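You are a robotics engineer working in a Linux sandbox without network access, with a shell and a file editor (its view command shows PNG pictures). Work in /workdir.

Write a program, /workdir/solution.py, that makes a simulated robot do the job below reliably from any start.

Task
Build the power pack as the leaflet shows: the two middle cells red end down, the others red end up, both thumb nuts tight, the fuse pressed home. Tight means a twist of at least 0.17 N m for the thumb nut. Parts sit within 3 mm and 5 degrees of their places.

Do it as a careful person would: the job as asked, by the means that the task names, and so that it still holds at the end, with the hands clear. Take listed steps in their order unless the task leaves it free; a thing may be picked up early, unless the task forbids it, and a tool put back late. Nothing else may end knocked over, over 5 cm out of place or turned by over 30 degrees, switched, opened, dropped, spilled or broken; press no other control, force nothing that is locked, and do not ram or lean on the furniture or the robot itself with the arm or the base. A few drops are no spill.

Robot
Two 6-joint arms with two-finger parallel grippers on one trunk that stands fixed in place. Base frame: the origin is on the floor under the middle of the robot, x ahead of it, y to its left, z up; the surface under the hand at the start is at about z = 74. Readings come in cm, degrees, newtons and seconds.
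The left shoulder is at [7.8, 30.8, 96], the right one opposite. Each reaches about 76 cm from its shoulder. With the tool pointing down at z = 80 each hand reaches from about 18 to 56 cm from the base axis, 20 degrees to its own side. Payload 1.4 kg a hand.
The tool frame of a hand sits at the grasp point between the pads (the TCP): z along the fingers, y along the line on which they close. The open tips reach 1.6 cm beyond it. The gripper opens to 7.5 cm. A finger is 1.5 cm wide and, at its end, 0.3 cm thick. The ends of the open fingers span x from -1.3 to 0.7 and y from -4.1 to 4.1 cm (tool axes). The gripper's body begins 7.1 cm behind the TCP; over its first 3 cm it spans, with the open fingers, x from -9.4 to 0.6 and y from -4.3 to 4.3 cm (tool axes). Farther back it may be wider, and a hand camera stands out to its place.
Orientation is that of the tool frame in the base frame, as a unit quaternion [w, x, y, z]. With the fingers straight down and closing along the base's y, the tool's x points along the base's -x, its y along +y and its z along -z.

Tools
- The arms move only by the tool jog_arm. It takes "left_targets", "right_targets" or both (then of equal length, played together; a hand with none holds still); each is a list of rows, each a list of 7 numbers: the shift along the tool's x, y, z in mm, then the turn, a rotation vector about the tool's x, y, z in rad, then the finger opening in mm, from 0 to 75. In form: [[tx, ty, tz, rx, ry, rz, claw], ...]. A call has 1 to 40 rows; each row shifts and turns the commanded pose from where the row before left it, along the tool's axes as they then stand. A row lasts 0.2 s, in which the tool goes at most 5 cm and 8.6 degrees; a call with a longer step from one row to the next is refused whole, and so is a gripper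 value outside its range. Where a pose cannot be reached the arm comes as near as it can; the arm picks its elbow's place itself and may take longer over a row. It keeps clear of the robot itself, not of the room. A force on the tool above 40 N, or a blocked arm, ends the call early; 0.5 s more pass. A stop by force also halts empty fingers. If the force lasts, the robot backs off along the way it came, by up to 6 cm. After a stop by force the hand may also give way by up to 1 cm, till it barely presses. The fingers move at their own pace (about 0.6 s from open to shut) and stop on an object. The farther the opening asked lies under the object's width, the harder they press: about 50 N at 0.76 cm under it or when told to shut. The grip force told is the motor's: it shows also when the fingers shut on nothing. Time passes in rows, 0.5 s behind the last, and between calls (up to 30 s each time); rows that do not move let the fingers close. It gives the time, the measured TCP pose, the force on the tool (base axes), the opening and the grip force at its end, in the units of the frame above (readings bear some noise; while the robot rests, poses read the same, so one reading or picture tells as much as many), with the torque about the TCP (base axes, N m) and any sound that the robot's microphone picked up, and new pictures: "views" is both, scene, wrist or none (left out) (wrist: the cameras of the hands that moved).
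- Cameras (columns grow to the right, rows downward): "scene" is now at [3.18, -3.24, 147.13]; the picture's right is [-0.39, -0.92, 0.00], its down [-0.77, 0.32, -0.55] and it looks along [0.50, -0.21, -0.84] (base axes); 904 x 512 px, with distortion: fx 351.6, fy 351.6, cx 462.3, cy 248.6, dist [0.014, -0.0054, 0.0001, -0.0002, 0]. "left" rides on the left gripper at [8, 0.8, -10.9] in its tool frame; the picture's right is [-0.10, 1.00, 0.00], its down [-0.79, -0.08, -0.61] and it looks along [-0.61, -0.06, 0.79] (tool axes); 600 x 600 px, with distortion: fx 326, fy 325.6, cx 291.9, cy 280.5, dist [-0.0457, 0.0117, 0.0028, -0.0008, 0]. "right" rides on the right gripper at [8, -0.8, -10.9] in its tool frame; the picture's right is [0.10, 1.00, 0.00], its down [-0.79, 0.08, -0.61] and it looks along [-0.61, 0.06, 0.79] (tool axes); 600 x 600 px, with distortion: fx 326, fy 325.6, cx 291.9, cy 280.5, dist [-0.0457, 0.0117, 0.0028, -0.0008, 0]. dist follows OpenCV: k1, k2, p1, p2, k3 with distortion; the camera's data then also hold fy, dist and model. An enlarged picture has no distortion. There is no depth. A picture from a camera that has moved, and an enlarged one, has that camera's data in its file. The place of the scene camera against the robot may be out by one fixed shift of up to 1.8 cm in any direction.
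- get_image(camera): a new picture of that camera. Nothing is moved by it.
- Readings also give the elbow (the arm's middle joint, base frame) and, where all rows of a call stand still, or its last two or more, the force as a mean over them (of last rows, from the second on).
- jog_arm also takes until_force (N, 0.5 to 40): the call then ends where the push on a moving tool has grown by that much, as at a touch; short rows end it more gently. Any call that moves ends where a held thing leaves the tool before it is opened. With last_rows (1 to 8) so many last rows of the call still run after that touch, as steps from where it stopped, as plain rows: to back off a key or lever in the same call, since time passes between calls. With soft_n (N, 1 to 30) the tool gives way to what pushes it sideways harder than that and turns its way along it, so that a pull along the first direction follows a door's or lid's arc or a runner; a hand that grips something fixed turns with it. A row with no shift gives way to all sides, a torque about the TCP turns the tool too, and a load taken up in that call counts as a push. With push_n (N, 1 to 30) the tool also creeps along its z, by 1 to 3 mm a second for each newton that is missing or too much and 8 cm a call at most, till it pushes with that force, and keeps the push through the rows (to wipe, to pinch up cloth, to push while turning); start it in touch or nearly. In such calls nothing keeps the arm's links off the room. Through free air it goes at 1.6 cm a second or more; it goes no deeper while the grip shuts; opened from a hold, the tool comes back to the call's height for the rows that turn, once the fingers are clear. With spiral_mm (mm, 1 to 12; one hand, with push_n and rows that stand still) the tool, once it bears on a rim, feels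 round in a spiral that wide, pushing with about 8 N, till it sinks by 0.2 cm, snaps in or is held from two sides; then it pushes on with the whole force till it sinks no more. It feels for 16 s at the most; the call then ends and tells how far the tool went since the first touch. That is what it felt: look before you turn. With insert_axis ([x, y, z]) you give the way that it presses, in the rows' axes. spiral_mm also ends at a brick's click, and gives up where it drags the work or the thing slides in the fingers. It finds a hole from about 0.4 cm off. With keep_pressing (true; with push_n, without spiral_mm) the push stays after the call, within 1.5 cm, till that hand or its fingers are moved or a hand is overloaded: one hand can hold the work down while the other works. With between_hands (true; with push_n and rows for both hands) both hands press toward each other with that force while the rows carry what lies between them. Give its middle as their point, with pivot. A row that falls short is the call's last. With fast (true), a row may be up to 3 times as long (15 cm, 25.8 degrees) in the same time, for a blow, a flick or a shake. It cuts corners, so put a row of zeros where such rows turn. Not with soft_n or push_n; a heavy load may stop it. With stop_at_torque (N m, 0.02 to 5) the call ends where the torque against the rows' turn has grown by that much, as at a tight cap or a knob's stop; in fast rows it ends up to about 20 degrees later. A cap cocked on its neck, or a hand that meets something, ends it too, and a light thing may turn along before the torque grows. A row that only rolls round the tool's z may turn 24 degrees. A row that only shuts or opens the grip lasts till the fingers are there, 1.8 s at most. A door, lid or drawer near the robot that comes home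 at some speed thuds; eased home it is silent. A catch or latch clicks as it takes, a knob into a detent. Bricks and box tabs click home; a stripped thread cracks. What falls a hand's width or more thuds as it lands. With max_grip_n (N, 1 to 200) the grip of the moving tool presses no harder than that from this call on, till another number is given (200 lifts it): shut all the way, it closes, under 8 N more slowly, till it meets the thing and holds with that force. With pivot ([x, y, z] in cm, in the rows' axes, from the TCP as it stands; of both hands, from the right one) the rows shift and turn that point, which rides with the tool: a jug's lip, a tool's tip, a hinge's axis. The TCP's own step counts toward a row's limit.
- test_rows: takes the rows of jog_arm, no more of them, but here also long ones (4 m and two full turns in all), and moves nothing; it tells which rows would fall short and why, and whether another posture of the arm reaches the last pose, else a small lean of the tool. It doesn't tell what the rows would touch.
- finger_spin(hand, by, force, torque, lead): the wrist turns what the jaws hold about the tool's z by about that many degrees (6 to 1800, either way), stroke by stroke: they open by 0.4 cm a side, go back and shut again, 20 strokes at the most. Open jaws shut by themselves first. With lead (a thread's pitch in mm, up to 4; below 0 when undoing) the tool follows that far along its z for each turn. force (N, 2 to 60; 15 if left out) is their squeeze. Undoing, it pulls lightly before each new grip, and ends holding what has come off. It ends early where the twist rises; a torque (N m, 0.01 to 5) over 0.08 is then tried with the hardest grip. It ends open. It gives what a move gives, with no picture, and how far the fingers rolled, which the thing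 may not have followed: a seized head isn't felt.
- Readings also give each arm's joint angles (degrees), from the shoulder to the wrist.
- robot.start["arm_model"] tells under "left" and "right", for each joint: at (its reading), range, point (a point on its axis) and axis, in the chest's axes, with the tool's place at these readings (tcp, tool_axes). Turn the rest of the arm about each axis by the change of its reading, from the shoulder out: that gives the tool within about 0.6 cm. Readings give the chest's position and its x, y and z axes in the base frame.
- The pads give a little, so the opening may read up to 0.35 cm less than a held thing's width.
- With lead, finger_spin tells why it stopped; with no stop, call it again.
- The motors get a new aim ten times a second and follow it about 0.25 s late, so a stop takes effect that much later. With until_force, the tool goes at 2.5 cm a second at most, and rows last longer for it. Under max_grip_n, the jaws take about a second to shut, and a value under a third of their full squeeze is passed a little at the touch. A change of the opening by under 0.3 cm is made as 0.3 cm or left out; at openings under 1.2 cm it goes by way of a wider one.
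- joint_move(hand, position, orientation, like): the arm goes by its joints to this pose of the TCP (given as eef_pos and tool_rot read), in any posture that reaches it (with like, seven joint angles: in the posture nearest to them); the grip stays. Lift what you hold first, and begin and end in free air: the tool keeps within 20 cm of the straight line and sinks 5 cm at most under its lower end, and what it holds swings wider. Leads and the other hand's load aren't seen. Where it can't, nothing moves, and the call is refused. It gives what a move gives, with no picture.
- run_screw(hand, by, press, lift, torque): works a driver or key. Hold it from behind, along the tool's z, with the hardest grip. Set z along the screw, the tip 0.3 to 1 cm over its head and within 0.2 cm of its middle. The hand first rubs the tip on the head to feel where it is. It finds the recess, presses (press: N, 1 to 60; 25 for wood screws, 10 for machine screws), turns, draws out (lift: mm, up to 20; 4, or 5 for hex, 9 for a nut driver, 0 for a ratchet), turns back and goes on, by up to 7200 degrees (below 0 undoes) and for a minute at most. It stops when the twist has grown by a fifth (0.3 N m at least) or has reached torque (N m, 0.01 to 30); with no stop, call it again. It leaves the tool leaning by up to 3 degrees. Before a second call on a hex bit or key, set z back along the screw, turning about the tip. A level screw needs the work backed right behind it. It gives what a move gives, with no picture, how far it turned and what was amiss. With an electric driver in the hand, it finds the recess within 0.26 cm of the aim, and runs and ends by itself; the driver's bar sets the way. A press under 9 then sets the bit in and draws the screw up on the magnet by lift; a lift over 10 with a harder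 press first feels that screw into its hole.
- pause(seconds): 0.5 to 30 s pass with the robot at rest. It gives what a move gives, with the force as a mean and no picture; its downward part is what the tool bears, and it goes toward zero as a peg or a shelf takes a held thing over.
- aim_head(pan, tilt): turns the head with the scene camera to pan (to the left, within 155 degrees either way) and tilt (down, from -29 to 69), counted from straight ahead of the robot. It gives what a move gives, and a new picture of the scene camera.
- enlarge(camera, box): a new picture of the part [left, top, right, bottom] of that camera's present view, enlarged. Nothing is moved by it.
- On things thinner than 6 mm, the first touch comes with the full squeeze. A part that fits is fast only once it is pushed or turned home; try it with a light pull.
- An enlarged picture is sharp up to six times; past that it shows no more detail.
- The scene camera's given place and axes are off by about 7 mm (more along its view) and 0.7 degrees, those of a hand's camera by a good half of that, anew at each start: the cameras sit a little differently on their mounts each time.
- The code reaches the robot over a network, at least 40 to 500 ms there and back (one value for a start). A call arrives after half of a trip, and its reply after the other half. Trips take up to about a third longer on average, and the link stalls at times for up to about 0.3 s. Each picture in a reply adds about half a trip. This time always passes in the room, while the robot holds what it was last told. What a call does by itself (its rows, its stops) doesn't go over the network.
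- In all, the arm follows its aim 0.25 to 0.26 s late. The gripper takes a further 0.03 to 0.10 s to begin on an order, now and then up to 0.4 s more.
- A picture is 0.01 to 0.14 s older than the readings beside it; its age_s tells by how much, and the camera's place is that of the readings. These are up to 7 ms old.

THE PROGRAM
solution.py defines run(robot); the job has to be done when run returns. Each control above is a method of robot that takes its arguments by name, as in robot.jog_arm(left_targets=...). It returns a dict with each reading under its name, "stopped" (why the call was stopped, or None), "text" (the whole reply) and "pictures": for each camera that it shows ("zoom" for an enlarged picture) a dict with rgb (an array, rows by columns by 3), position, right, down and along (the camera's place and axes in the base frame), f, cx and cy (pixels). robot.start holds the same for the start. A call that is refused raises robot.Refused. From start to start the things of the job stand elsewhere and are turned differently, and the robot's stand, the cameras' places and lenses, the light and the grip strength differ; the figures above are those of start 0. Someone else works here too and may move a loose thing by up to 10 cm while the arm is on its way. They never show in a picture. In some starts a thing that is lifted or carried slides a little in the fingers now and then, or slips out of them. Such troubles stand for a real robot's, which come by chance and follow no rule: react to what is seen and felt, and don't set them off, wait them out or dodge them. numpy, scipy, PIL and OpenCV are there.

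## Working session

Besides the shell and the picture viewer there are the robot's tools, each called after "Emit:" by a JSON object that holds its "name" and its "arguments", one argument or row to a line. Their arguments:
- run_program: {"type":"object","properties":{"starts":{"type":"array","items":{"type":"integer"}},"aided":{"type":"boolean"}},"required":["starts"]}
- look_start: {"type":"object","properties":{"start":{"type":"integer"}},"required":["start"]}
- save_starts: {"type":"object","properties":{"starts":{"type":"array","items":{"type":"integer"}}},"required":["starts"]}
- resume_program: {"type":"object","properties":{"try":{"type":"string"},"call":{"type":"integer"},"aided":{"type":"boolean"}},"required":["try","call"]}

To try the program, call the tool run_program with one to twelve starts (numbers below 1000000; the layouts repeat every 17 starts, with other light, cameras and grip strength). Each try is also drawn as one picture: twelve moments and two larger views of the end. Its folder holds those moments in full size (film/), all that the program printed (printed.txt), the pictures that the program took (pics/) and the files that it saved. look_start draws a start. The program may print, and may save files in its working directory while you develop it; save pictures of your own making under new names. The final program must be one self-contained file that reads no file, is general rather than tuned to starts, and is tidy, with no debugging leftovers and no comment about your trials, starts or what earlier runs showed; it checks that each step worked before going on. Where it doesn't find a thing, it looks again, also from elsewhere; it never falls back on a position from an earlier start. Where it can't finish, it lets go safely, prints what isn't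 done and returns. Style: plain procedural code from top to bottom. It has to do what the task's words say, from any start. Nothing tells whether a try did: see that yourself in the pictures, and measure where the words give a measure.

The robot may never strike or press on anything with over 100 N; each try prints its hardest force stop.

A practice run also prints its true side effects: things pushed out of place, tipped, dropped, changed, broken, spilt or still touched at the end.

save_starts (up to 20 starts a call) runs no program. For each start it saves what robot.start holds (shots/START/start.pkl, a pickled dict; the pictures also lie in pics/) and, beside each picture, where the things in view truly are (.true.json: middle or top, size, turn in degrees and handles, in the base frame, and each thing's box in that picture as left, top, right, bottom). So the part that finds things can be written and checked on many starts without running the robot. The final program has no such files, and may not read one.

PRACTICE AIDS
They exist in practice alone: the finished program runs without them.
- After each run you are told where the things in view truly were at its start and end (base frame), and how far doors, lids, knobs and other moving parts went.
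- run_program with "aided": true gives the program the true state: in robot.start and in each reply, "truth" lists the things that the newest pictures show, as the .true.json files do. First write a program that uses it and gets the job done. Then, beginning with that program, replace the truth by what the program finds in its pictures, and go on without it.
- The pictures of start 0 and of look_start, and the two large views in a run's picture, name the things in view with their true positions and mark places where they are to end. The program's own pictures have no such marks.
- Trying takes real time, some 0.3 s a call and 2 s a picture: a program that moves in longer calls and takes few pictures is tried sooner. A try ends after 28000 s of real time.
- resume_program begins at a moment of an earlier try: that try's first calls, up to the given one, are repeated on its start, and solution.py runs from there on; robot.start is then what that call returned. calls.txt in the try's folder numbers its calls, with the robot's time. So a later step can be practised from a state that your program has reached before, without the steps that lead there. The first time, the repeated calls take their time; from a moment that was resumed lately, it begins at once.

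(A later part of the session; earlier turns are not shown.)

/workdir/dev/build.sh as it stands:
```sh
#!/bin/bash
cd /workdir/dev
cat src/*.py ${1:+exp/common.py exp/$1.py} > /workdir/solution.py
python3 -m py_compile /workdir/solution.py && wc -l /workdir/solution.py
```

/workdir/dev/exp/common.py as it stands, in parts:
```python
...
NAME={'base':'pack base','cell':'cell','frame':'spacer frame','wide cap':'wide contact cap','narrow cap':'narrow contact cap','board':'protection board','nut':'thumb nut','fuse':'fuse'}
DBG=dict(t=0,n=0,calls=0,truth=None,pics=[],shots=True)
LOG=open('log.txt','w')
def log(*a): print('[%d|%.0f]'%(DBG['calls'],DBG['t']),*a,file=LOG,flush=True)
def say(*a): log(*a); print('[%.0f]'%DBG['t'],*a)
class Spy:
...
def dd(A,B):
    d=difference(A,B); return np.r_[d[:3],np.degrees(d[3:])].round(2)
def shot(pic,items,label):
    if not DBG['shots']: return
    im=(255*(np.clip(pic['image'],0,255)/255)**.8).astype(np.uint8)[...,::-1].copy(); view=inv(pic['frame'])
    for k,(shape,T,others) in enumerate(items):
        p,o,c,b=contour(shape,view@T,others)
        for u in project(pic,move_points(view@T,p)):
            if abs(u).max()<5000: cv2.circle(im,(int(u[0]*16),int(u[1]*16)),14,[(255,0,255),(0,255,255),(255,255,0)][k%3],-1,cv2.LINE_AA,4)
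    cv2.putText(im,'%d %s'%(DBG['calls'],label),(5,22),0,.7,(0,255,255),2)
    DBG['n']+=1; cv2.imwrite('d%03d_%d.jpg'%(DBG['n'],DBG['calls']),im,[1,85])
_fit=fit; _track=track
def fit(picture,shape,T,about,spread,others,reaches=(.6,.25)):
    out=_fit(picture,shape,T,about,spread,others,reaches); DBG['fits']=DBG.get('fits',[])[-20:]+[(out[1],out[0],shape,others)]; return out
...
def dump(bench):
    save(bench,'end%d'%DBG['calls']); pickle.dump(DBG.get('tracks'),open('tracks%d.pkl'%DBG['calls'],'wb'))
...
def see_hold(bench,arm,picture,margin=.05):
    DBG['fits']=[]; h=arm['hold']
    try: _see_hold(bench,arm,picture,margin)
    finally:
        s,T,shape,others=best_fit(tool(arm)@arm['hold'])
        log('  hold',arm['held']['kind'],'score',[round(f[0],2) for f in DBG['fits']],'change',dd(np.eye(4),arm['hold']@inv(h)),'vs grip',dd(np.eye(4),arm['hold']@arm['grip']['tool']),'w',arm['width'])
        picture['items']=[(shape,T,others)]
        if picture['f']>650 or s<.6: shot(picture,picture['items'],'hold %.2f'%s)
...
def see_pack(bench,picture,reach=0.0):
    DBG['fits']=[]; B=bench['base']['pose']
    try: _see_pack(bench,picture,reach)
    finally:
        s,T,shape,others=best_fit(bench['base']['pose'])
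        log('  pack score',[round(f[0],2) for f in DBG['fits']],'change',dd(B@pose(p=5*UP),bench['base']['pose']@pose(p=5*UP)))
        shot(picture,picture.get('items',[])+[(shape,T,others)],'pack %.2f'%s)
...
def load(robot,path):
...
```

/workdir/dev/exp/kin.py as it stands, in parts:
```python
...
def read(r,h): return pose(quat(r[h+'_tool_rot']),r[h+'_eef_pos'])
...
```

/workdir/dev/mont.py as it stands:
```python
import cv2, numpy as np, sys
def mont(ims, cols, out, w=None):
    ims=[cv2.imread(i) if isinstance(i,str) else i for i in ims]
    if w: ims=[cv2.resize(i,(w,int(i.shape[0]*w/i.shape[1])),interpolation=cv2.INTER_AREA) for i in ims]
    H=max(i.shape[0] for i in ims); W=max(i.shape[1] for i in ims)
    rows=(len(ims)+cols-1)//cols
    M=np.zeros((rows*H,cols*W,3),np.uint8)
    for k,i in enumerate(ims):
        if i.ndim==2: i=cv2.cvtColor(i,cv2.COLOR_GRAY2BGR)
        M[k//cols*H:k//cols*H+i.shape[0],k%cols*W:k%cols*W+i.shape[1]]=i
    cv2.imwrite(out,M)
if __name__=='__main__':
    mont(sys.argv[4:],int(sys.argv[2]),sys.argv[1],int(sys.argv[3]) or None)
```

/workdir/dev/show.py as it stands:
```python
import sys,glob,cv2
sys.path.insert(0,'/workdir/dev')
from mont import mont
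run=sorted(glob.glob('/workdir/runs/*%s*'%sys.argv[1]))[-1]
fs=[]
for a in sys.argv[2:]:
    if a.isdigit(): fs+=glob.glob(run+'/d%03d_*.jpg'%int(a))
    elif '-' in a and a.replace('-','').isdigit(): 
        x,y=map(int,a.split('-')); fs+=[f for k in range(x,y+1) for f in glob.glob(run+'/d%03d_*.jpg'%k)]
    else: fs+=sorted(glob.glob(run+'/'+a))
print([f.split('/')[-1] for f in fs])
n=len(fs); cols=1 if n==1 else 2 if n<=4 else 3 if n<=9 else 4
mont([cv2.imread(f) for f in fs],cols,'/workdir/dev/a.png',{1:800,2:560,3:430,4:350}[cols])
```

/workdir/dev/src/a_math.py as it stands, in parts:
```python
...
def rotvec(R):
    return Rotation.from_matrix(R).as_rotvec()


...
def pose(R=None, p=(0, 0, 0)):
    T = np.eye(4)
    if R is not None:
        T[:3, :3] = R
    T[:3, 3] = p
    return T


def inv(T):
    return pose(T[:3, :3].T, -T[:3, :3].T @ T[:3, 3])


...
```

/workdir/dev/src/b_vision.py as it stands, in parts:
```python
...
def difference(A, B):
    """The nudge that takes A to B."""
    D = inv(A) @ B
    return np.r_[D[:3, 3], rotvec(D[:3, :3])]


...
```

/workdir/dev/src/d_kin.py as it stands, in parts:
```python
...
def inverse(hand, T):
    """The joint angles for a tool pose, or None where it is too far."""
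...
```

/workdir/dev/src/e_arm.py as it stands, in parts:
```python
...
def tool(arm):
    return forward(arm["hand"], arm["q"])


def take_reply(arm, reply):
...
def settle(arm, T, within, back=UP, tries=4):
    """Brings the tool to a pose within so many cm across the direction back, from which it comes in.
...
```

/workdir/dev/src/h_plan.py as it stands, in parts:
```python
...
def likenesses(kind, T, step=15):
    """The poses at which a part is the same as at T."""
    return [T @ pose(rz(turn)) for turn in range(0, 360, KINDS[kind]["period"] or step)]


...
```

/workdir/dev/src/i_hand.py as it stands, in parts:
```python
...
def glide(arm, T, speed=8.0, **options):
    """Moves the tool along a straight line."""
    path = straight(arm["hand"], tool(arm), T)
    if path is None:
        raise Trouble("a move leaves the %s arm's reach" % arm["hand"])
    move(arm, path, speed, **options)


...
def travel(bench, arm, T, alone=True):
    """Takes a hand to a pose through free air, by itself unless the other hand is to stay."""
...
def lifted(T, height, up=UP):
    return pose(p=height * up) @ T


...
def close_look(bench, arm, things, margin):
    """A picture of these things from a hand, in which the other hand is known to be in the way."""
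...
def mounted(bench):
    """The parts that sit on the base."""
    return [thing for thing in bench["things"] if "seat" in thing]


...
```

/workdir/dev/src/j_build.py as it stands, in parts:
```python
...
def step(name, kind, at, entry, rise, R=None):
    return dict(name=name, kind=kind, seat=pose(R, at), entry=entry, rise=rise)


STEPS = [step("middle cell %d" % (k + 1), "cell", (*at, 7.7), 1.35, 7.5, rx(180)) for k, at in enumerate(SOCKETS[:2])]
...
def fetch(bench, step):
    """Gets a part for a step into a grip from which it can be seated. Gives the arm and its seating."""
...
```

Emit:
{"name": "run_program", "arguments": {
  "starts": [14,9],
  "aided": true
}}

```text
start 14: the program ran to its end; ended at 138 s after 44 calls; force stops 0; side effects: bp cell is still touched; picture: runs/017_start14/film.png
truly, at the start (base frame, cm): pack base middle [34.4, -0.1, 78.9], turned -90.0 degrees; cell middle [47.2, 15.1, 77.2], turned -154.0 degrees; cell middle [43.3, 15.0, 77.2], turned -141.0 degrees; cell middle [46.4, 4.1, 77.2], turned 58.0 degrees; cell middle [34.7, 21.7, 77.6], turned -90.0 degrees; cell middle [34.7, 17.1, 77.6], turned -90.0 degrees; cell middle [34.7, 12.5, 77.6], turned -90.0 degrees; spacer frame middle [22.6, 15.0, 74.4], turned -74.0 degrees; wide contact cap middle [37.4, -33.6, 74.6], turned 98.0 degrees; narrow contact cap middle [45.1, -4.2, 74.6], turned -157.0 degrees; protection board middle [34.6, -20.3, 76.2], turned -31.0 degrees; thumb nut middle [21.2, -2.6, 74.7], turned -70.0 degrees; thumb nut middle [23.1, -7.1, 74.7], turned -83.0 degrees; fuse middle [22.2, -30.8, 74.4], turned -86.0 degrees; board rest middle [32.8, -19.5, 75.0], turned -101.0 degrees; cell holder middle [37.4, 17.1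, 74.8], turned -90.0 degrees
truly, at the end (base frame, cm): pack base middle [34.4, -0.1, 78.9], turned -90.0 degrees; cell middle [47.2, 15.1, 77.2], turned -154.0 degrees; cell middle [43.3, 15.0, 77.2], turned -141.0 degrees; cell middle [46.4, 4.1, 77.2], turned 58.0 degrees; cell middle [34.7, 21.7, 77.6], turned -90.0 degrees; cell middle [34.7, 17.1, 77.6], turned -90.0 degrees; cell middle [31.5, -1.4, 92.6], turned 166.0 degrees; spacer frame middle [22.6, 15.0, 74.4], turned -74.0 degrees; narrow contact cap middle [45.1, -4.2, 74.6], turned -157.0 degrees; protection board middle [34.6, -20.3, 76.2], turned -31.0 degrees; thumb nut middle [21.2, -2.6, 74.7], turned -70.0 degrees; thumb nut middle [23.1, -7.1, 74.7], turned -83.0 degrees; fuse middle [22.2, -30.8, 74.4], turned -86.0 degrees; board rest middle [32.8, -19.5, 75.0], turned -101.0 degrees; cell holder middle [37.4, 17.1, 74.8], turned -90.0 degrees; leaflet middle [62.1, -7.4, 87.3], turned -87.0 degrees
[138] TROUBLE the fingers do not get round the cell

start 9: the program ran to its end; ended at 425 s after 187 calls; force stops 0; side effects: bp frame is still touched; picture: runs/017_start9/film.png
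truly, at the start (base frame, cm): pack base middle [36.7, -3.4, 78.9], turned -87.0 degrees; cell middle [38.5, 26.1, 77.2], turned 122.0 degrees; cell middle [44.0, 13.4, 77.6], turned -102.0 degrees; cell middle [43.1, 8.9, 77.6], turned -102.0 degrees; cell middle [39.7, 19.0, 77.6], turned -102.0 degrees; cell middle [38.7, 14.5, 77.6], turned -102.0 degrees; cell middle [25.5, -0.1, 77.2], turned 32.0 degrees; spacer frame middle [23.7, 17.6, 74.4], turned -92.0 degrees; wide contact cap middle [47.0, -6.9, 74.6], turned 167.0 degrees; narrow contact cap middle [29.0, -15.8, 74.6], turned 83.0 degrees; protection board middle [35.1, -40.3, 75.4], turned -60.0 degrees; thumb nut middle [20.6, 3.2, 74.7], turned -110.0 degrees; thumb nut middle [30.3, -27.0, 74.7], turned 180.0 degrees; fuse middle [47.7, -25.0, 74.4], turned -97.0 degrees; board rest middle [37.2, -22.2, 75.0], turned -90.0 degrees; cell holder middle [41.4, 14.0, 74.8], turned -102.0 degrees
truly, at the end (base frame, cm): pack base middle [36.7, -3.4, 78.9], turned -87.0 degrees; cell middle [38.3, -3.4, 78.5], turned -88.0 degrees; cell middle [38.5, -6.1, 78.5], turned 171.0 degrees; cell middle [35.1, -6.2, 78.5], turned -174.0 degrees; cell middle [38.3, -0.6, 78.5], turned 172.0 degrees; cell middle [34.9, -0.8, 78.5], turned 171.0 degrees; cell middle [35.0, -3.6, 78.5], turned 92.0 degrees; spacer frame middle [36.8, -3.6, 85.5], turned -87.0 degrees; wide contact cap middle [47.0, -6.9, 74.6], turned 167.0 degrees; narrow contact cap middle [29.0, -15.8, 74.6], turned 83.0 degrees; thumb nut middle [20.6, 3.2, 74.7], turned -110.0 degrees; thumb nut middle [30.3, -27.0, 74.7], turned 180.0 degrees; fuse middle [47.7, -25.0, 74.4], turned -97.0 degrees; board rest middle [37.2, -22.2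, 75.0], turned -90.0 degrees; cell holder middle [41.3, 13.9, 74.8], turned -103.0 degrees; leaflet middle [61.9, -1.5, 87.3], turned -90.0 degrees
[154] middle cell 1 seated [-0.03  0.1   1.68  0.09  0.15 -0.18] 0.99 [ 0.05 -0.    0.   -0.32 -0.51  0.45]
[216] middle cell 2 seated [-0.04 -0.01  1.86 -0.08  0.34  0.08] 1.0 [ 0.03 -0.01 -0.09  0.18 -0.36  1.78]
[252] outer cell 1 seated [ 0.25 -0.01  2.07 -0.13 -2.49  0.36] 0.91 [-0.09  0.03 -0.09  0.13  1.29 -0.02]
[286] outer cell 2 seated [ 0.26 -0.23  1.66 -0.65 -0.85  0.06] 0.91 [-0.13  0.04 -0.14  0.22  2.06  0.79]
[322] outer cell 3 seated [-0.14 -0.1   1.48  0.1   0.25 -0.02] 0.92 [ 0.1  -0.06 -0.36  0.01  1.72  0.07]
[355] outer cell 4 seated [-0.11  0.08  2.13 -0.27  1.35  0.22] 0.91 [-0.08 -0.01 -0.23  0.12  2.51 -0.04]
[403] BLOCKED spacer frame [ 0.17  0.15  4.02 -0.02 -0.16 -0.45] [ 0.17  0.14  3.57  0.15  0.   -0.38]
[422] BLOCKED spacer frame [ 0.15  0.12  3.99 -0.18 -0.18 -0.49] [ 0.2   0.09  3.56  0.01 -0.18 -0.18]
```

```bash
cd /workdir/runs; tail -5 017_start14/log.txt | cut -c1-170; sed -n '38,44p' 017_start14/calls.txt; awk '/SAVED s6/{f=1} f' 017_start9/log.txt | cut -c1-170 | head -40; ls 017_start9/*.jpg | tail -8 | xargs -n1 basename | tr '\n' ' '; cd ../dev; python3 show.py 017_start9 'd0*_1[5-9]?.jpg' >/dev/null; ls ../runs/017_start9/d0*_1[5-9]?.jpg | wc -l
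```

```text
[36|113] > hand_over left None
[38|122]   hold cell score [0.95] change [ 0. -0.  0. -0. -0.  0.] vs grip [-0.06 -0.03 -0.06  0.1   0.95  0.04] w 1.69
[44|138]   grasp right cell lean -10 miss [ 0.32  0.76  1.74 -2.55 -0.65 -1.17] w 3.22 q [ 15.  16. 160. -84. -62.  28.]
[44|138] TROUBLE the fingers do not get round the cell
[44|138] SAVED end44 call 44
38 122.0 s enlarge
39 128.7 s jog_arm
40 129.2 s enlarge
41 131.8 s jog_arm
42 133.8 s jog_arm
43 136.3 s jog_arm
44 137.9 s jog_arm
[158|355] SAVED s6 call 158
[158|355] > pick_up frame right
[161|369]   locate frame True [0.99] moved [0.25 0.32 0.47] turn [ 0.63 -0.76 -0.22] at [23.7  17.69 74.55]
[164|376]   grasp right frame lean 10 miss [-0.23  0.26  0.02 -0.27 -0.14 -0.15] w 5.82 q [ 70.  65.  53.  51.  -3. -17.]
[166|379]   hold frame score [0.81, 0.87] change [ 0.02 -0.02 -0.01 -0.37  0.06 -0.27] vs grip [-0.21 -0.01  0.01 -0.37 -0.08 -0.26] w 5.82
[166|379] SAVED f6 call 166
[168|383]   hold frame score [0.66, 0.66, 0.66, 0.33, 0.24, 0.25] change [ 0. -0.  0. -0. -0. -0.] vs grip [-0.21 -0.01  0.01 -0.37 -0.08 -0.26] w 5.82
[168|383]   pack score [0.83] change [-0.12  0.15 -0.07 -0.04  0.39 -0.07]
[168|383]   miss [ 0.14 -8.12  5.05  0.08 -0.51 -0.08]
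[171|389]   hold frame score [0.82, 0.82] change [ 0. -0.  0. -0.  0. -0.] vs grip [-0.21 -0.01  0.01 -0.37 -0.08 -0.26] w 5.82
[171|389]   pack score [0.8] change [ 0.07 -0.07  0.06  0.3   0.51  0.18]
[171|389]   miss [-0.25  0.2   4.12 -0.25 -0.41 -0.27]
[175|401]   settled False [ 0.17  0.15  4.02 -0.02 -0.16 -0.45]
[176|403]   down 2.95 [ 0.17  0.14  3.57  0.15  0.   -0.38] [3.3, 1.5, 3.9]
[176|403] BLOCKED spacer frame [ 0.17  0.15  4.02 -0.02 -0.16 -0.45] [ 0.17  0.14  3.57  0.15  0.   -0.38]
[177|403]   hold frame score [0.82, 0.82] change [ 0. -0.  0.  0. -0. -0.] vs grip [-0.21 -0.01  0.01 -0.37 -0.08 -0.26] w 5.82
[177|403]   pack score [0.75] change [-0.14 -0.07 -0.05 -0.    0.04  0.14]
[177|403]   miss [ 0.31  0.21  3.61  0.15 -0.03 -0.52]
[180|408]   hold frame score [0.79, 0.79] change [ 0. -0.  0. -0.  0.  0.] vs grip [-0.21 -0.01  0.01 -0.37 -0.08 -0.26] w 5.82
[180|408]   pack score [0.78] change [ 0.05  0.06  0.02  0.09 -0.1   0.07]
[180|408]   miss [ 0.05  0.16  4.43  0.26  0.38 -0.28]
[184|420]   settled False [ 0.15  0.12  3.99 -0.18 -0.18 -0.49]
[185|422]   down 2.95 [ 0.2   0.09  3.56  0.01 -0.18 -0.18] [1.7, 1.4, 3.9]
[185|422] BLOCKED spacer frame [ 0.15  0.12  3.99 -0.18 -0.18 -0.49] [ 0.2   0.09  3.56  0.01 -0.18 -0.18]
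[186|422]   hold frame score [0.84, 0.84] change [-0.  0.  0. -0. -0. -0.] vs grip [-0.21 -0.01  0.01 -0.37 -0.08 -0.26] w 5.82
[186|422]   pack score [0.73] change [-0.05 -0.07 -0.01 -0.08  0.16 -0.09]
[186|422]   miss [ 0.23  0.16  3.58  0.09 -0.34 -0.1 ]
[187|425] SAVED end187 call 187
d037_155.jpg d038_158.jpg d039_161.jpg d040_168.jpg d041_171.jpg d042_177.jpg d043_180.jpg d044_186.jpg 9
```

View /workdir/dev/a.png

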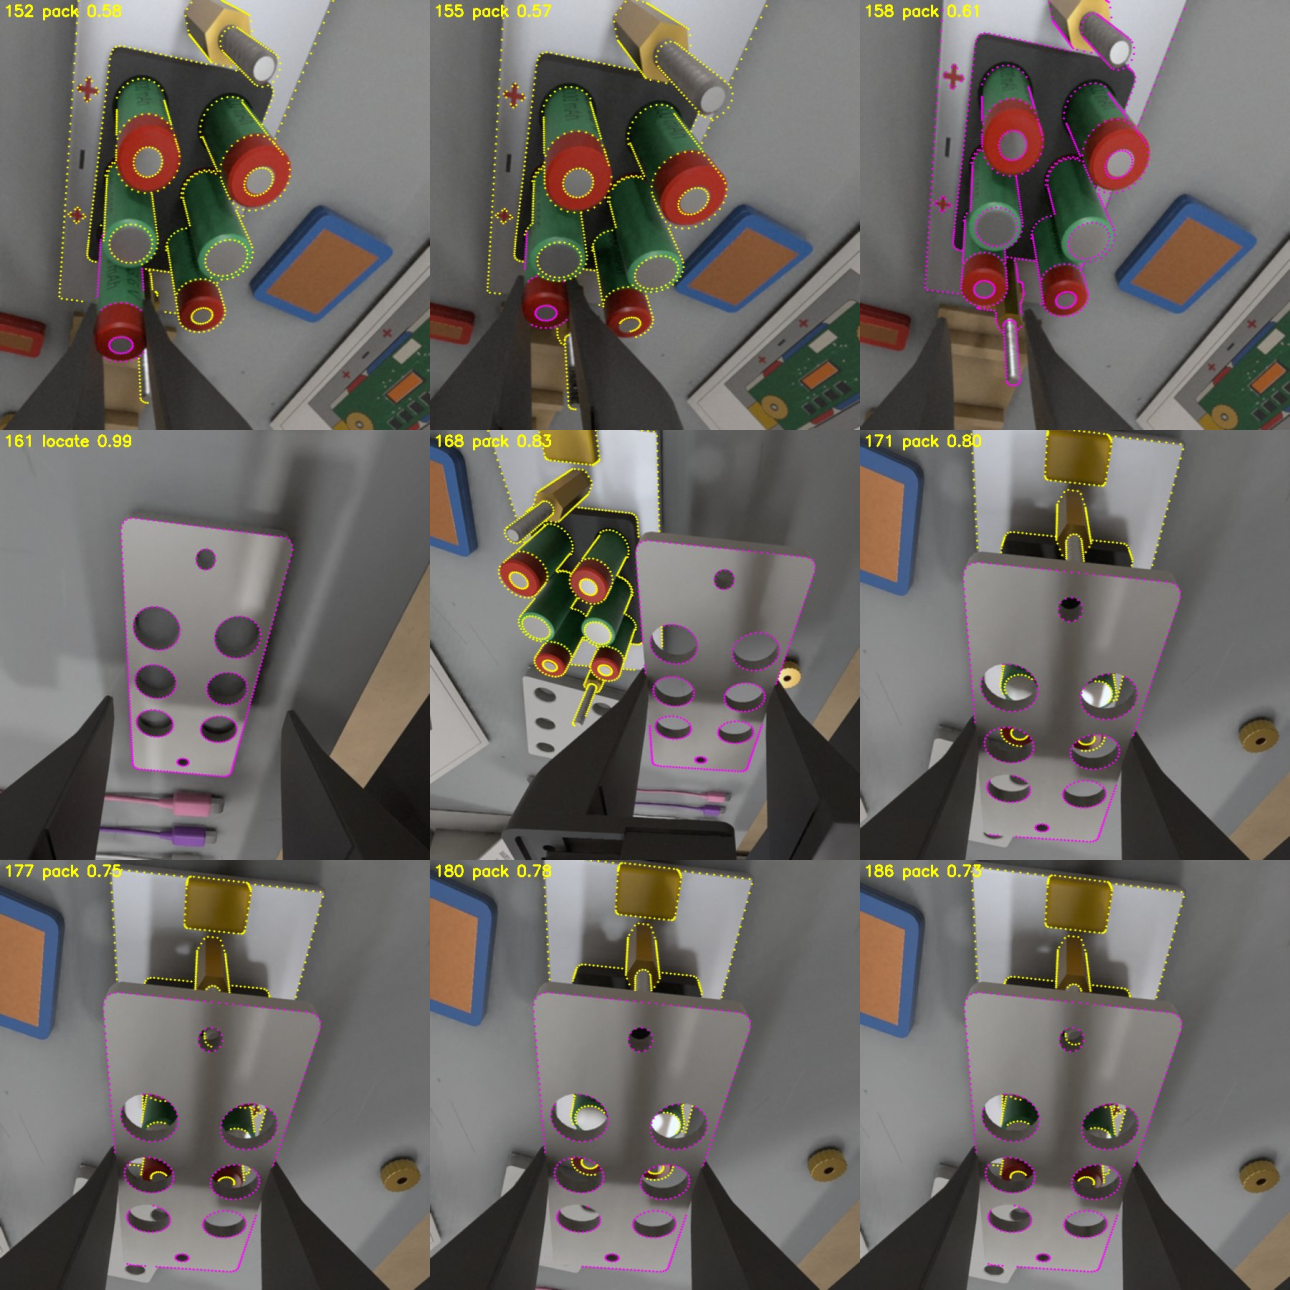

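```bash
cd /workdir/dev; cat dims.py; python3 - <<'E'
import pickle
s=pickle.load(open('/workdir/shots/0/start.pkl','rb'))
for h in ('left','right'):
    m=s['arm_model'][h]; j=m['joints'] if isinstance(m,dict) and 'joints' in m else m
    print(h,[x['range'] for x in j] if isinstance(j,list) else {k:v for k,v in j.items() if 'range' in k})
b,_=pickle.load(open('/workdir/runs/017_start14/end44.pkl','rb'))
for a in b['arms']: print(a['offset'].round(1),(a['q']-a['offset']).round(1),a['aim'].round(1),a['band'].round(2))
b,_=pickle.load(open('/workdir/runs/017_start9/end187.pkl','rb'))
for a in b['arms']: print(a['offset'].round(1),(a['q']-a['offset']).round(1),a['aim'].round(1),a['band'].round(2))
E
python3 - <<'E'
p='/workdir/dev/exp/common.py'; s=open(p).read()
s=s.replace("    DBG['n']+=1; cv2.imwrite(","    DBG['n']+=1\n    if DBG.get('keep'): pickle.dump((dict(pic,image=pic['image'].round().clip(0,255).astype(np.uint8),items=None),items,label,DBG.get('seats')),open('p%03d.pkl'%DBG['n'],'wb'))\n    cv2.imwrite(")
s=s.replace("    DBG['fits']=[]; B=bench['base']['pose']\n","    DBG['fits']=[]; B=bench['base']['pose']; DBG['seats']=[(t['kind'],t['seat']) for t in mounted(bench)]\n")
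s=s.replace("shots=True)","shots=True,keep=True)")
open(p,'w').write(s)
E
cat > exp/e12.py <<'E'
def run(robot):
    robot=Spy(robot); bench=load(robot,'/workdir/runs/017_start9/f6.pkl'); step=STEPS[6]
    arm,seating=fetch(bench,step); part,base=arm['held'],bench['base']; h=arm['hand']
    local=min(likenesses(step['kind'],step['seat'],5),key=lambda A:np.linalg.norm(difference(base['pose']@A,seating['part'])[3:]))
    aim=lambda z,off=(0,0): base['pose']@pose(p=(*off,z))@local@inv(arm['hold'])
    def miss(): 
        P=inv(base['pose'])@tool(arm)@arm['hold']
        return np.r_[P[:3,3]-local[:3,3],np.degrees(rotvec(P[:3,:3]@local[:3,:3].T))].round(2)
    def sight(reach=0):
        p=close_look(bench,arm,[part,base],.5+reach); see_hold(bench,arm,p); see_pack(bench,p,reach)
    T=aim(step['rise']); travel(bench,arm,T@pose(p=(0,8,0))); sight(2)
    glide(arm,aim(step['rise'])); glide(arm,aim(4.6)); sight()
    for k in range(8):
        T=aim(4.6); settle(arm,T,1e-3,tries=1); say('try',miss(),(arm['q']-inverse(h,T)).round(2))
    for off in ((0,0),(.25,0),(0,-.3),(-.25,.25)):
        settle(arm,aim(3.95,off),.1,tries=2); m0=miss(); t0=DBG['t']
        axis=(tool(arm)[:3,:3].T@-base['pose'][:3,2]).tolist()
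        r=robot.jog_arm(**{h+'_targets':[[0,0,0,0,0,0,0]]*2},push_n=6,spiral_mm=4,insert_axis=axis,views='none')
        take_reply(arm,r); say('spiral',off,m0,'->',miss(),'%.0fs'%(DBG['t']-t0),r[h+'_force'],r[h+'_ft_torque'],r['stopped'])
        arm.update(aim=arm['q']-arm['offset'],adrift=True)
        sight(); log(miss())
        T=lifted(tool(arm),4.8-miss()[2]); glide(arm,T,4); say('  up miss',dd(T,tool(arm)),r[h+'_force']); glide(arm,aim(5.2)); sight(1)
E
./build.sh e12
```

```text
from lib import *
from scipy.spatial import cKDTree
def fit_dims(make,p0,views,free,iters=4,prior=0.1,spread=(2,2,2,5,5,5)):
    """views: list of dict(pic,T,G)."""
    p=dict(p0); names=list(free)
    for it in range(iters):
        S=make(p); P=[make({**p,n:p[n]+1e-3}) for n in names]
        A=np.eye(len(names)+1)/prior**2; b=np.array([(p0[n]-p[n])/prior**2 for n in names]+[0]); rs=[];sc=[]
        A[-1,-1]=1
        for v in views:
            pic=v['pic']; T,s,n=refine(pic,S,v['T'],v['T'],v.get('spread',spread),v['G'],reach=0.2); v['T']=T; sc.append(s)
            pts,out,c,bh=contour(S,T,v['G']); q=move_points(T,pts); uv=project(pic,q); k=in_picture(pic,uv)
            pts,out,c,bh,q,uv=[x[k] for x in (pts,out,c,bh,q,uv)]
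            nr=unit(project(pic,q+0.01*out@T[:3,:3].T)-uv)
            off,m=edge_candidates(pic,uv,nr,c,bh,5); sig=max(1.2,0.04*pic['f']/T[2,3])
            w=m*np.exp(-.5*(off/sig)**2); j=w.argmax(1); r=off[np.arange(len(j)),j]; w=w.max(1); w=w/(w+.15)
            g=pic['f']/q[:,2:]*np.c_[nr,-(nr*q[:,:2]).sum(1)/q[:,2]]@T[:3,:3]
            Jp=np.c_[g,np.cross(pts,g)]; Jd=[]
            for S2 in P:
                p2=contour(S2,T,v['G'])[0]; d,i=cKDTree(p2).query(pts)
                Jd.append(np.where(d<0.01,((p2[i]-pts)*g).sum(1)/1e-3,0))
            L=lambda s:sample(pic['image'],(uv+s*nr)[None])[0].sum(1)
            Jd.append(np.tanh(3*np.log((L(3)+20)/(L(-3)+20))))
            Jd=np.array(Jd).T; W=w[:,None]
            sp=np.array(v.get('spread',spread),float); sp[3:]=np.radians(sp[3:])
            Hpp=Jp.T@(W*Jp)+np.diag(1/sp**2); Hpd=Jp.T@(W*Jd); X=np.linalg.solve(Hpp,Hpd)
            A+=Jd.T@(W*Jd)-Hpd.T@X; b+=Jd.T@(w*r)-X.T@(Jp.T@(w*r)); rs.append(np.sqrt((w*r*r).sum()/w.sum()))
        d=np.linalg.solve(A,b)
        for n,x in zip(names,d): p[n]+=x
        print(it,'rms %.3f score %.3f bias px %.2f'%(np.mean(rs),np.mean(sc),d[-1]),{n:round(float(p[n]),3) for n in names})
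    return p
left {'range': [[-148.0, 173.0], [-88.0, 118.0], [0.0, 0.0], [2.0, 175.0], [-88.0, 88.0], [2.0, 178.0], [-118.0, 118.0]]}
right {'range': [[-148.0, 173.0], [-88.0, 118.0], [0.0, 0.0], [2.0, 175.0], [-88.0, 88.0], [2.0, 178.0], [-118.0, 118.0]]}
[-3.5  0.3  0.9  2.8 -1.4 -1.3] [ 18.1  16.  159.6 -86.9 -60.7  29.6] [ 21.9  20.  158.4 -93.6 -58.7  31.8] [0.42 0.9  0.87 0.77 0.68 0.74]
[-2.  -0.3  0.7 -3.8  1.  -1. ] [-25.8  11.6 140.6 -29.9  69.1  58.2] [-25.8  11.6 140.7 -30.2  69.2  58. ] [0.42 0.64 0.86 0.54 0.81 0.64]
[-0.7  0.2  0.5  1.   0.4  0.8] [ 42.2  30.8  89.4  51.2  -8.5 -51.4] [ 42.4  30.8  89.4  51.2  -8.7 -51.2] [0.28 0.84 0.94 0.68 0.69 0.62]
[-0.2  0.3  0.3 -0.   0.3 -1. ] [ 3.710e+01 -4.400e+00  1.039e+02  7.980e+01  1.000e-01  3.830e+01] [ 3.690e+01 -4.400e+00  1.038e+02  7.990e+01 -1.000e-01  3.790e+01] [0.38 0.66 0.7  0.59 0.71 0.37]
1679 /workdir/solution.py
```

Emit:
{"name": "resume_program", "arguments": {
  "try": "017_start9",
  "call": 166
}}

```text
start 9: the program ran to its end; ended at 530 s after 41 calls; force stops 0; side effects: bp frame is still touched; picture: runs/018_start9/film.png
truly, at the start (base frame, cm): pack base middle [36.7, -3.4, 78.9], turned -87.0 degrees; cell middle [38.5, 26.1, 77.2], turned 122.0 degrees; cell middle [44.0, 13.4, 77.6], turned -102.0 degrees; cell middle [43.1, 8.9, 77.6], turned -102.0 degrees; cell middle [39.7, 19.0, 77.6], turned -102.0 degrees; cell middle [38.7, 14.5, 77.6], turned -102.0 degrees; cell middle [25.5, -0.1, 77.2], turned 32.0 degrees; spacer frame middle [23.7, 17.6, 74.4], turned -92.0 degrees; wide contact cap middle [47.0, -6.9, 74.6], turned 167.0 degrees; narrow contact cap middle [29.0, -15.8, 74.6], turned 83.0 degrees; protection board middle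 [35.1, -40.3, 75.4], turned -60.0 degrees; thumb nut middle [20.6, 3.2, 74.7], turned -110.0 degrees; thumb nut middle [30.3, -27.0, 74.7], turned 180.0 degrees; fuse middle [47.7, -25.0, 74.4], turned -97.0 degrees; board rest middle [37.2, -22.2, 75.0], turned -90.0 degrees; cell holder middle [41.4, 14.0, 74.8], turned -102.0 degrees
truly, at the end (base frame, cm): pack base middle [36.5, -4.0, 78.9], turned -89.0 degrees; cell middle [38.2, -4.0, 78.5], turned -90.0 degrees; cell middle [38.3, -6.7, 78.5], turned 170.0 degrees; cell middle [34.9, -6.7, 78.5], turned -175.0 degrees; cell middle [38.2, -1.2, 78.5], turned 170.0 degrees; cell middle [34.8, -1.3, 78.5], turned 169.0 degrees; cell middle [34.8, -4.0, 78.5], turned 90.0 degrees; spacer frame middle [35.4, -5.7, 85.1], turned -89.0 degrees; wide contact cap middle [47.0, -6.9, 74.6], turned 167.0 degrees; narrow contact cap middle [29.0, -15.8, 74.6], turned 83.0 degrees; protection board middle [35.1, -40.3, 75.4], turned -60.0 degrees; thumb nut middle [20.6, 3.2, 74.7], turned -110.0 degrees; thumb nut middle [30.3, -27.0, 74.7], turned 180.0 degrees; fuse middle [47.7, -25.0, 74.4], turned -97.0 degrees; board rest middle [37.2, -22.2, 75.0], turned -90.0 degrees; cell holder middle [41.3, 13.9, 74.8], turned -103.0 degrees
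[392] try [ 0.18  0.08  4.75  0.26  0.32 -0.19] [-0.32 -0.59  0.57 -0.36 -0.1  -0.12]
[395] try [ 0.05  0.13  4.69 -0.09 -0.   -0.41] [-0.19  0.16 -0.47  0.36 -0.03  0.22]
[398] try [ 0.13  0.12  4.54 -0.08  0.01 -0.32] [-0.27  0.13 -0.07 -0.   -0.05  0.05]
[401] try [ 0.18  0.08  4.64 -0.07  0.01 -0.16] [-0.3  -0.07  0.01  0.14 -0.07 -0.14]
[404] try [ 0.17  0.16  4.59  0.08 -0.17 -0.25] [-0.24  0.11 -0.14  0.08  0.18 -0.01]
[407] try [ 0.11  0.08  4.67  0.09  0.15 -0.26] [-0.23 -0.21  0.16 -0.12 -0.06  0.04]
[410] try [ 0.19  0.08  4.64  0.09  0.15 -0.26] [-0.31 -0.3   0.37 -0.23 -0.07 -0.05]
[413] try [ 0.15  0.1   4.54 -0.01 -0.09 -0.41] [-0.23  0.07  0.02 -0.06  0.08  0.17]
[437] spiral (0, 0) [ 0.1   0.12  3.94  0.07 -0.01 -0.42] -> [0.24 0.54 3.51 3.51 4.67 0.69] 18s [3.3, 6.2, 8.3] [-0.26, 0.14, -0.03] None
[440]   up miss [ 0.98  0.65  0.77 -1.2   1.21  0.53] [3.3, 6.2, 8.3]
[466] spiral (0.25, 0) [ 0.68  0.15  3.73 -0.86 -0.46 -0.51] -> [ 0.58  0.3   3.6   3.81  3.62 -1.34] 18s [4.6, -0.4, 7.0] [0.49, 0.04, 0.14] None
[469]   up miss [ 0.45  0.89  0.88 -1.47  1.31  0.12] [4.6, -0.4, 7.0]
[495] spiral (0, -0.3) [-0.15 -0.79  3.72 -0.39 -0.48  0.44] -> [ 0.08 -0.15  3.13  2.78  6.65  0.93] 18s [3.3, 1.7, 7.6] [0.38, 0.06, -0.02] None
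[498]   up miss [ 1.04  0.42  1.01 -1.02  1.32  0.13] [3.3, 1.7, 7.6]
[525] spiral (-0.25, 0.25) [ 0.04  0.16  3.74 -0.58 -0.68 -0.02] -> [-0.38  0.89  3.47  4.24  2.79  0.01] 18s [3.6, 4.5, 9.4] [-0.51, 0.15, -0.03] None
[528]   up miss [ 0.94  0.69  0.66 -1.39  0.67  0.55] [3.6, 4.5, 9.4]
```

```bash
cd /workdir/runs; grep -h "TEXT\|pack\|hold" $(ls -d 0* | tail -1)/log.txt | cut -c1-420 | sed 's/left_.*//' | head -40
```

```text
[168|383]   hold frame score [0.67, 0.66, 0.67, 0.34, 0.25, 0.27] change [ 0.  0. -0.  0.  0.  0.] vs grip [-0.21 -0.01  0.01 -0.37 -0.08 -0.26] w 5.82
[168|383]   pack score [0.82] change [-0.14  0.15 -0.03 -0.05  0.35 -0.02]
[171|389]   hold frame score [0.8, 0.79] change [ 0.  0. -0. -0.  0. -0.] vs grip [-0.21 -0.01  0.01 -0.37 -0.08 -0.26] w 5.82
[171|389]   pack score [0.8] change [ 0.04 -0.06 -0.03  0.39  0.39  0.24]
[182|437] TEXT time_s: 436.8 | 
[183|437]   hold frame score [0.19, 0.84] change [-0.1   0.   -0.05  0.11  5.26  0.07] vs grip [-0.31 -0.01 -0.02 -0.27  5.18 -0.18] w 5.82
[183|437]   pack score [0.81] change [ 0.29  0.   -0.07 -0.14  0.11 -0.26]
[186|442]   hold frame score [0.79, 0.78] change [-0. -0. -0.  0.  0.  0.] vs grip [-0.31 -0.01 -0.02 -0.27  5.18 -0.18] w 5.82
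[186|442]   pack score [0.84] change [-0.29  0.01 -0.02  0.04 -0.43  0.09]
[189|466] TEXT time_s: 465.9 | 
[190|466]   hold frame score [0.22, 0.8] change [-0.08  0.   -0.04  0.06  3.69 -0.  ] vs grip [-0.38 -0.01 -0.03 -0.21  8.87 -0.17] w 5.82
[190|466]   pack score [0.83] change [-0.05 -0.22  0.02  0.01  0.68  0.52]
[193|471]   hold frame score [0.78, 0.78] change [-0.  0. -0. -0. -0. -0.] vs grip [-0.38 -0.01 -0.03 -0.21  8.87 -0.17] w 5.82
[193|471]   pack score [0.83] change [ 0.09  0.22 -0.05 -0.11 -0.33 -0.56]
[196|495] TEXT time_s: 495.3 | 
[197|495]   hold frame score [0.28, 0.8] change [-0.06  0.   -0.04  0.09  3.13 -0.03] vs grip [-0.45 -0.01 -0.05 -0.13 12.   -0.18] w 5.82
[197|495]   pack score [0.78] change [ 0.2  -0.01 -0.02  0.34  0.04  0.15]
[200|500]   hold frame score [0.78, 0.78] change [-0. -0.  0. -0.  0. -0.] vs grip [-0.45 -0.01 -0.05 -0.13 12.   -0.18] w 5.82
[200|500]   pack score [0.85] change [ 0.27 -0.23  0.17 -0.25  0.54 -1.98]
[203|525] TEXT time_s: 525.0 | 
[204|525]   hold frame score [0.21, 0.8] change [-0.08  0.   -0.04  0.07  3.91 -0.01] vs grip [-0.52 -0.01 -0.06 -0.07 15.91 -0.19] w 5.82
[204|525]   pack score [0.77] change [ 0.21 -0.01 -0.15  0.05 -0.31 -0.01]
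[207|530]   hold frame score [0.78, 0.78] change [-0. -0. -0.  0.  0.  0.] vs grip [-0.52 -0.01 -0.06 -0.07 15.91 -0.19] w 5.82
[207|530]   pack score [0.84] change [-0.12  0.06  0.08  0.03  0.47 -0.1 ]
```

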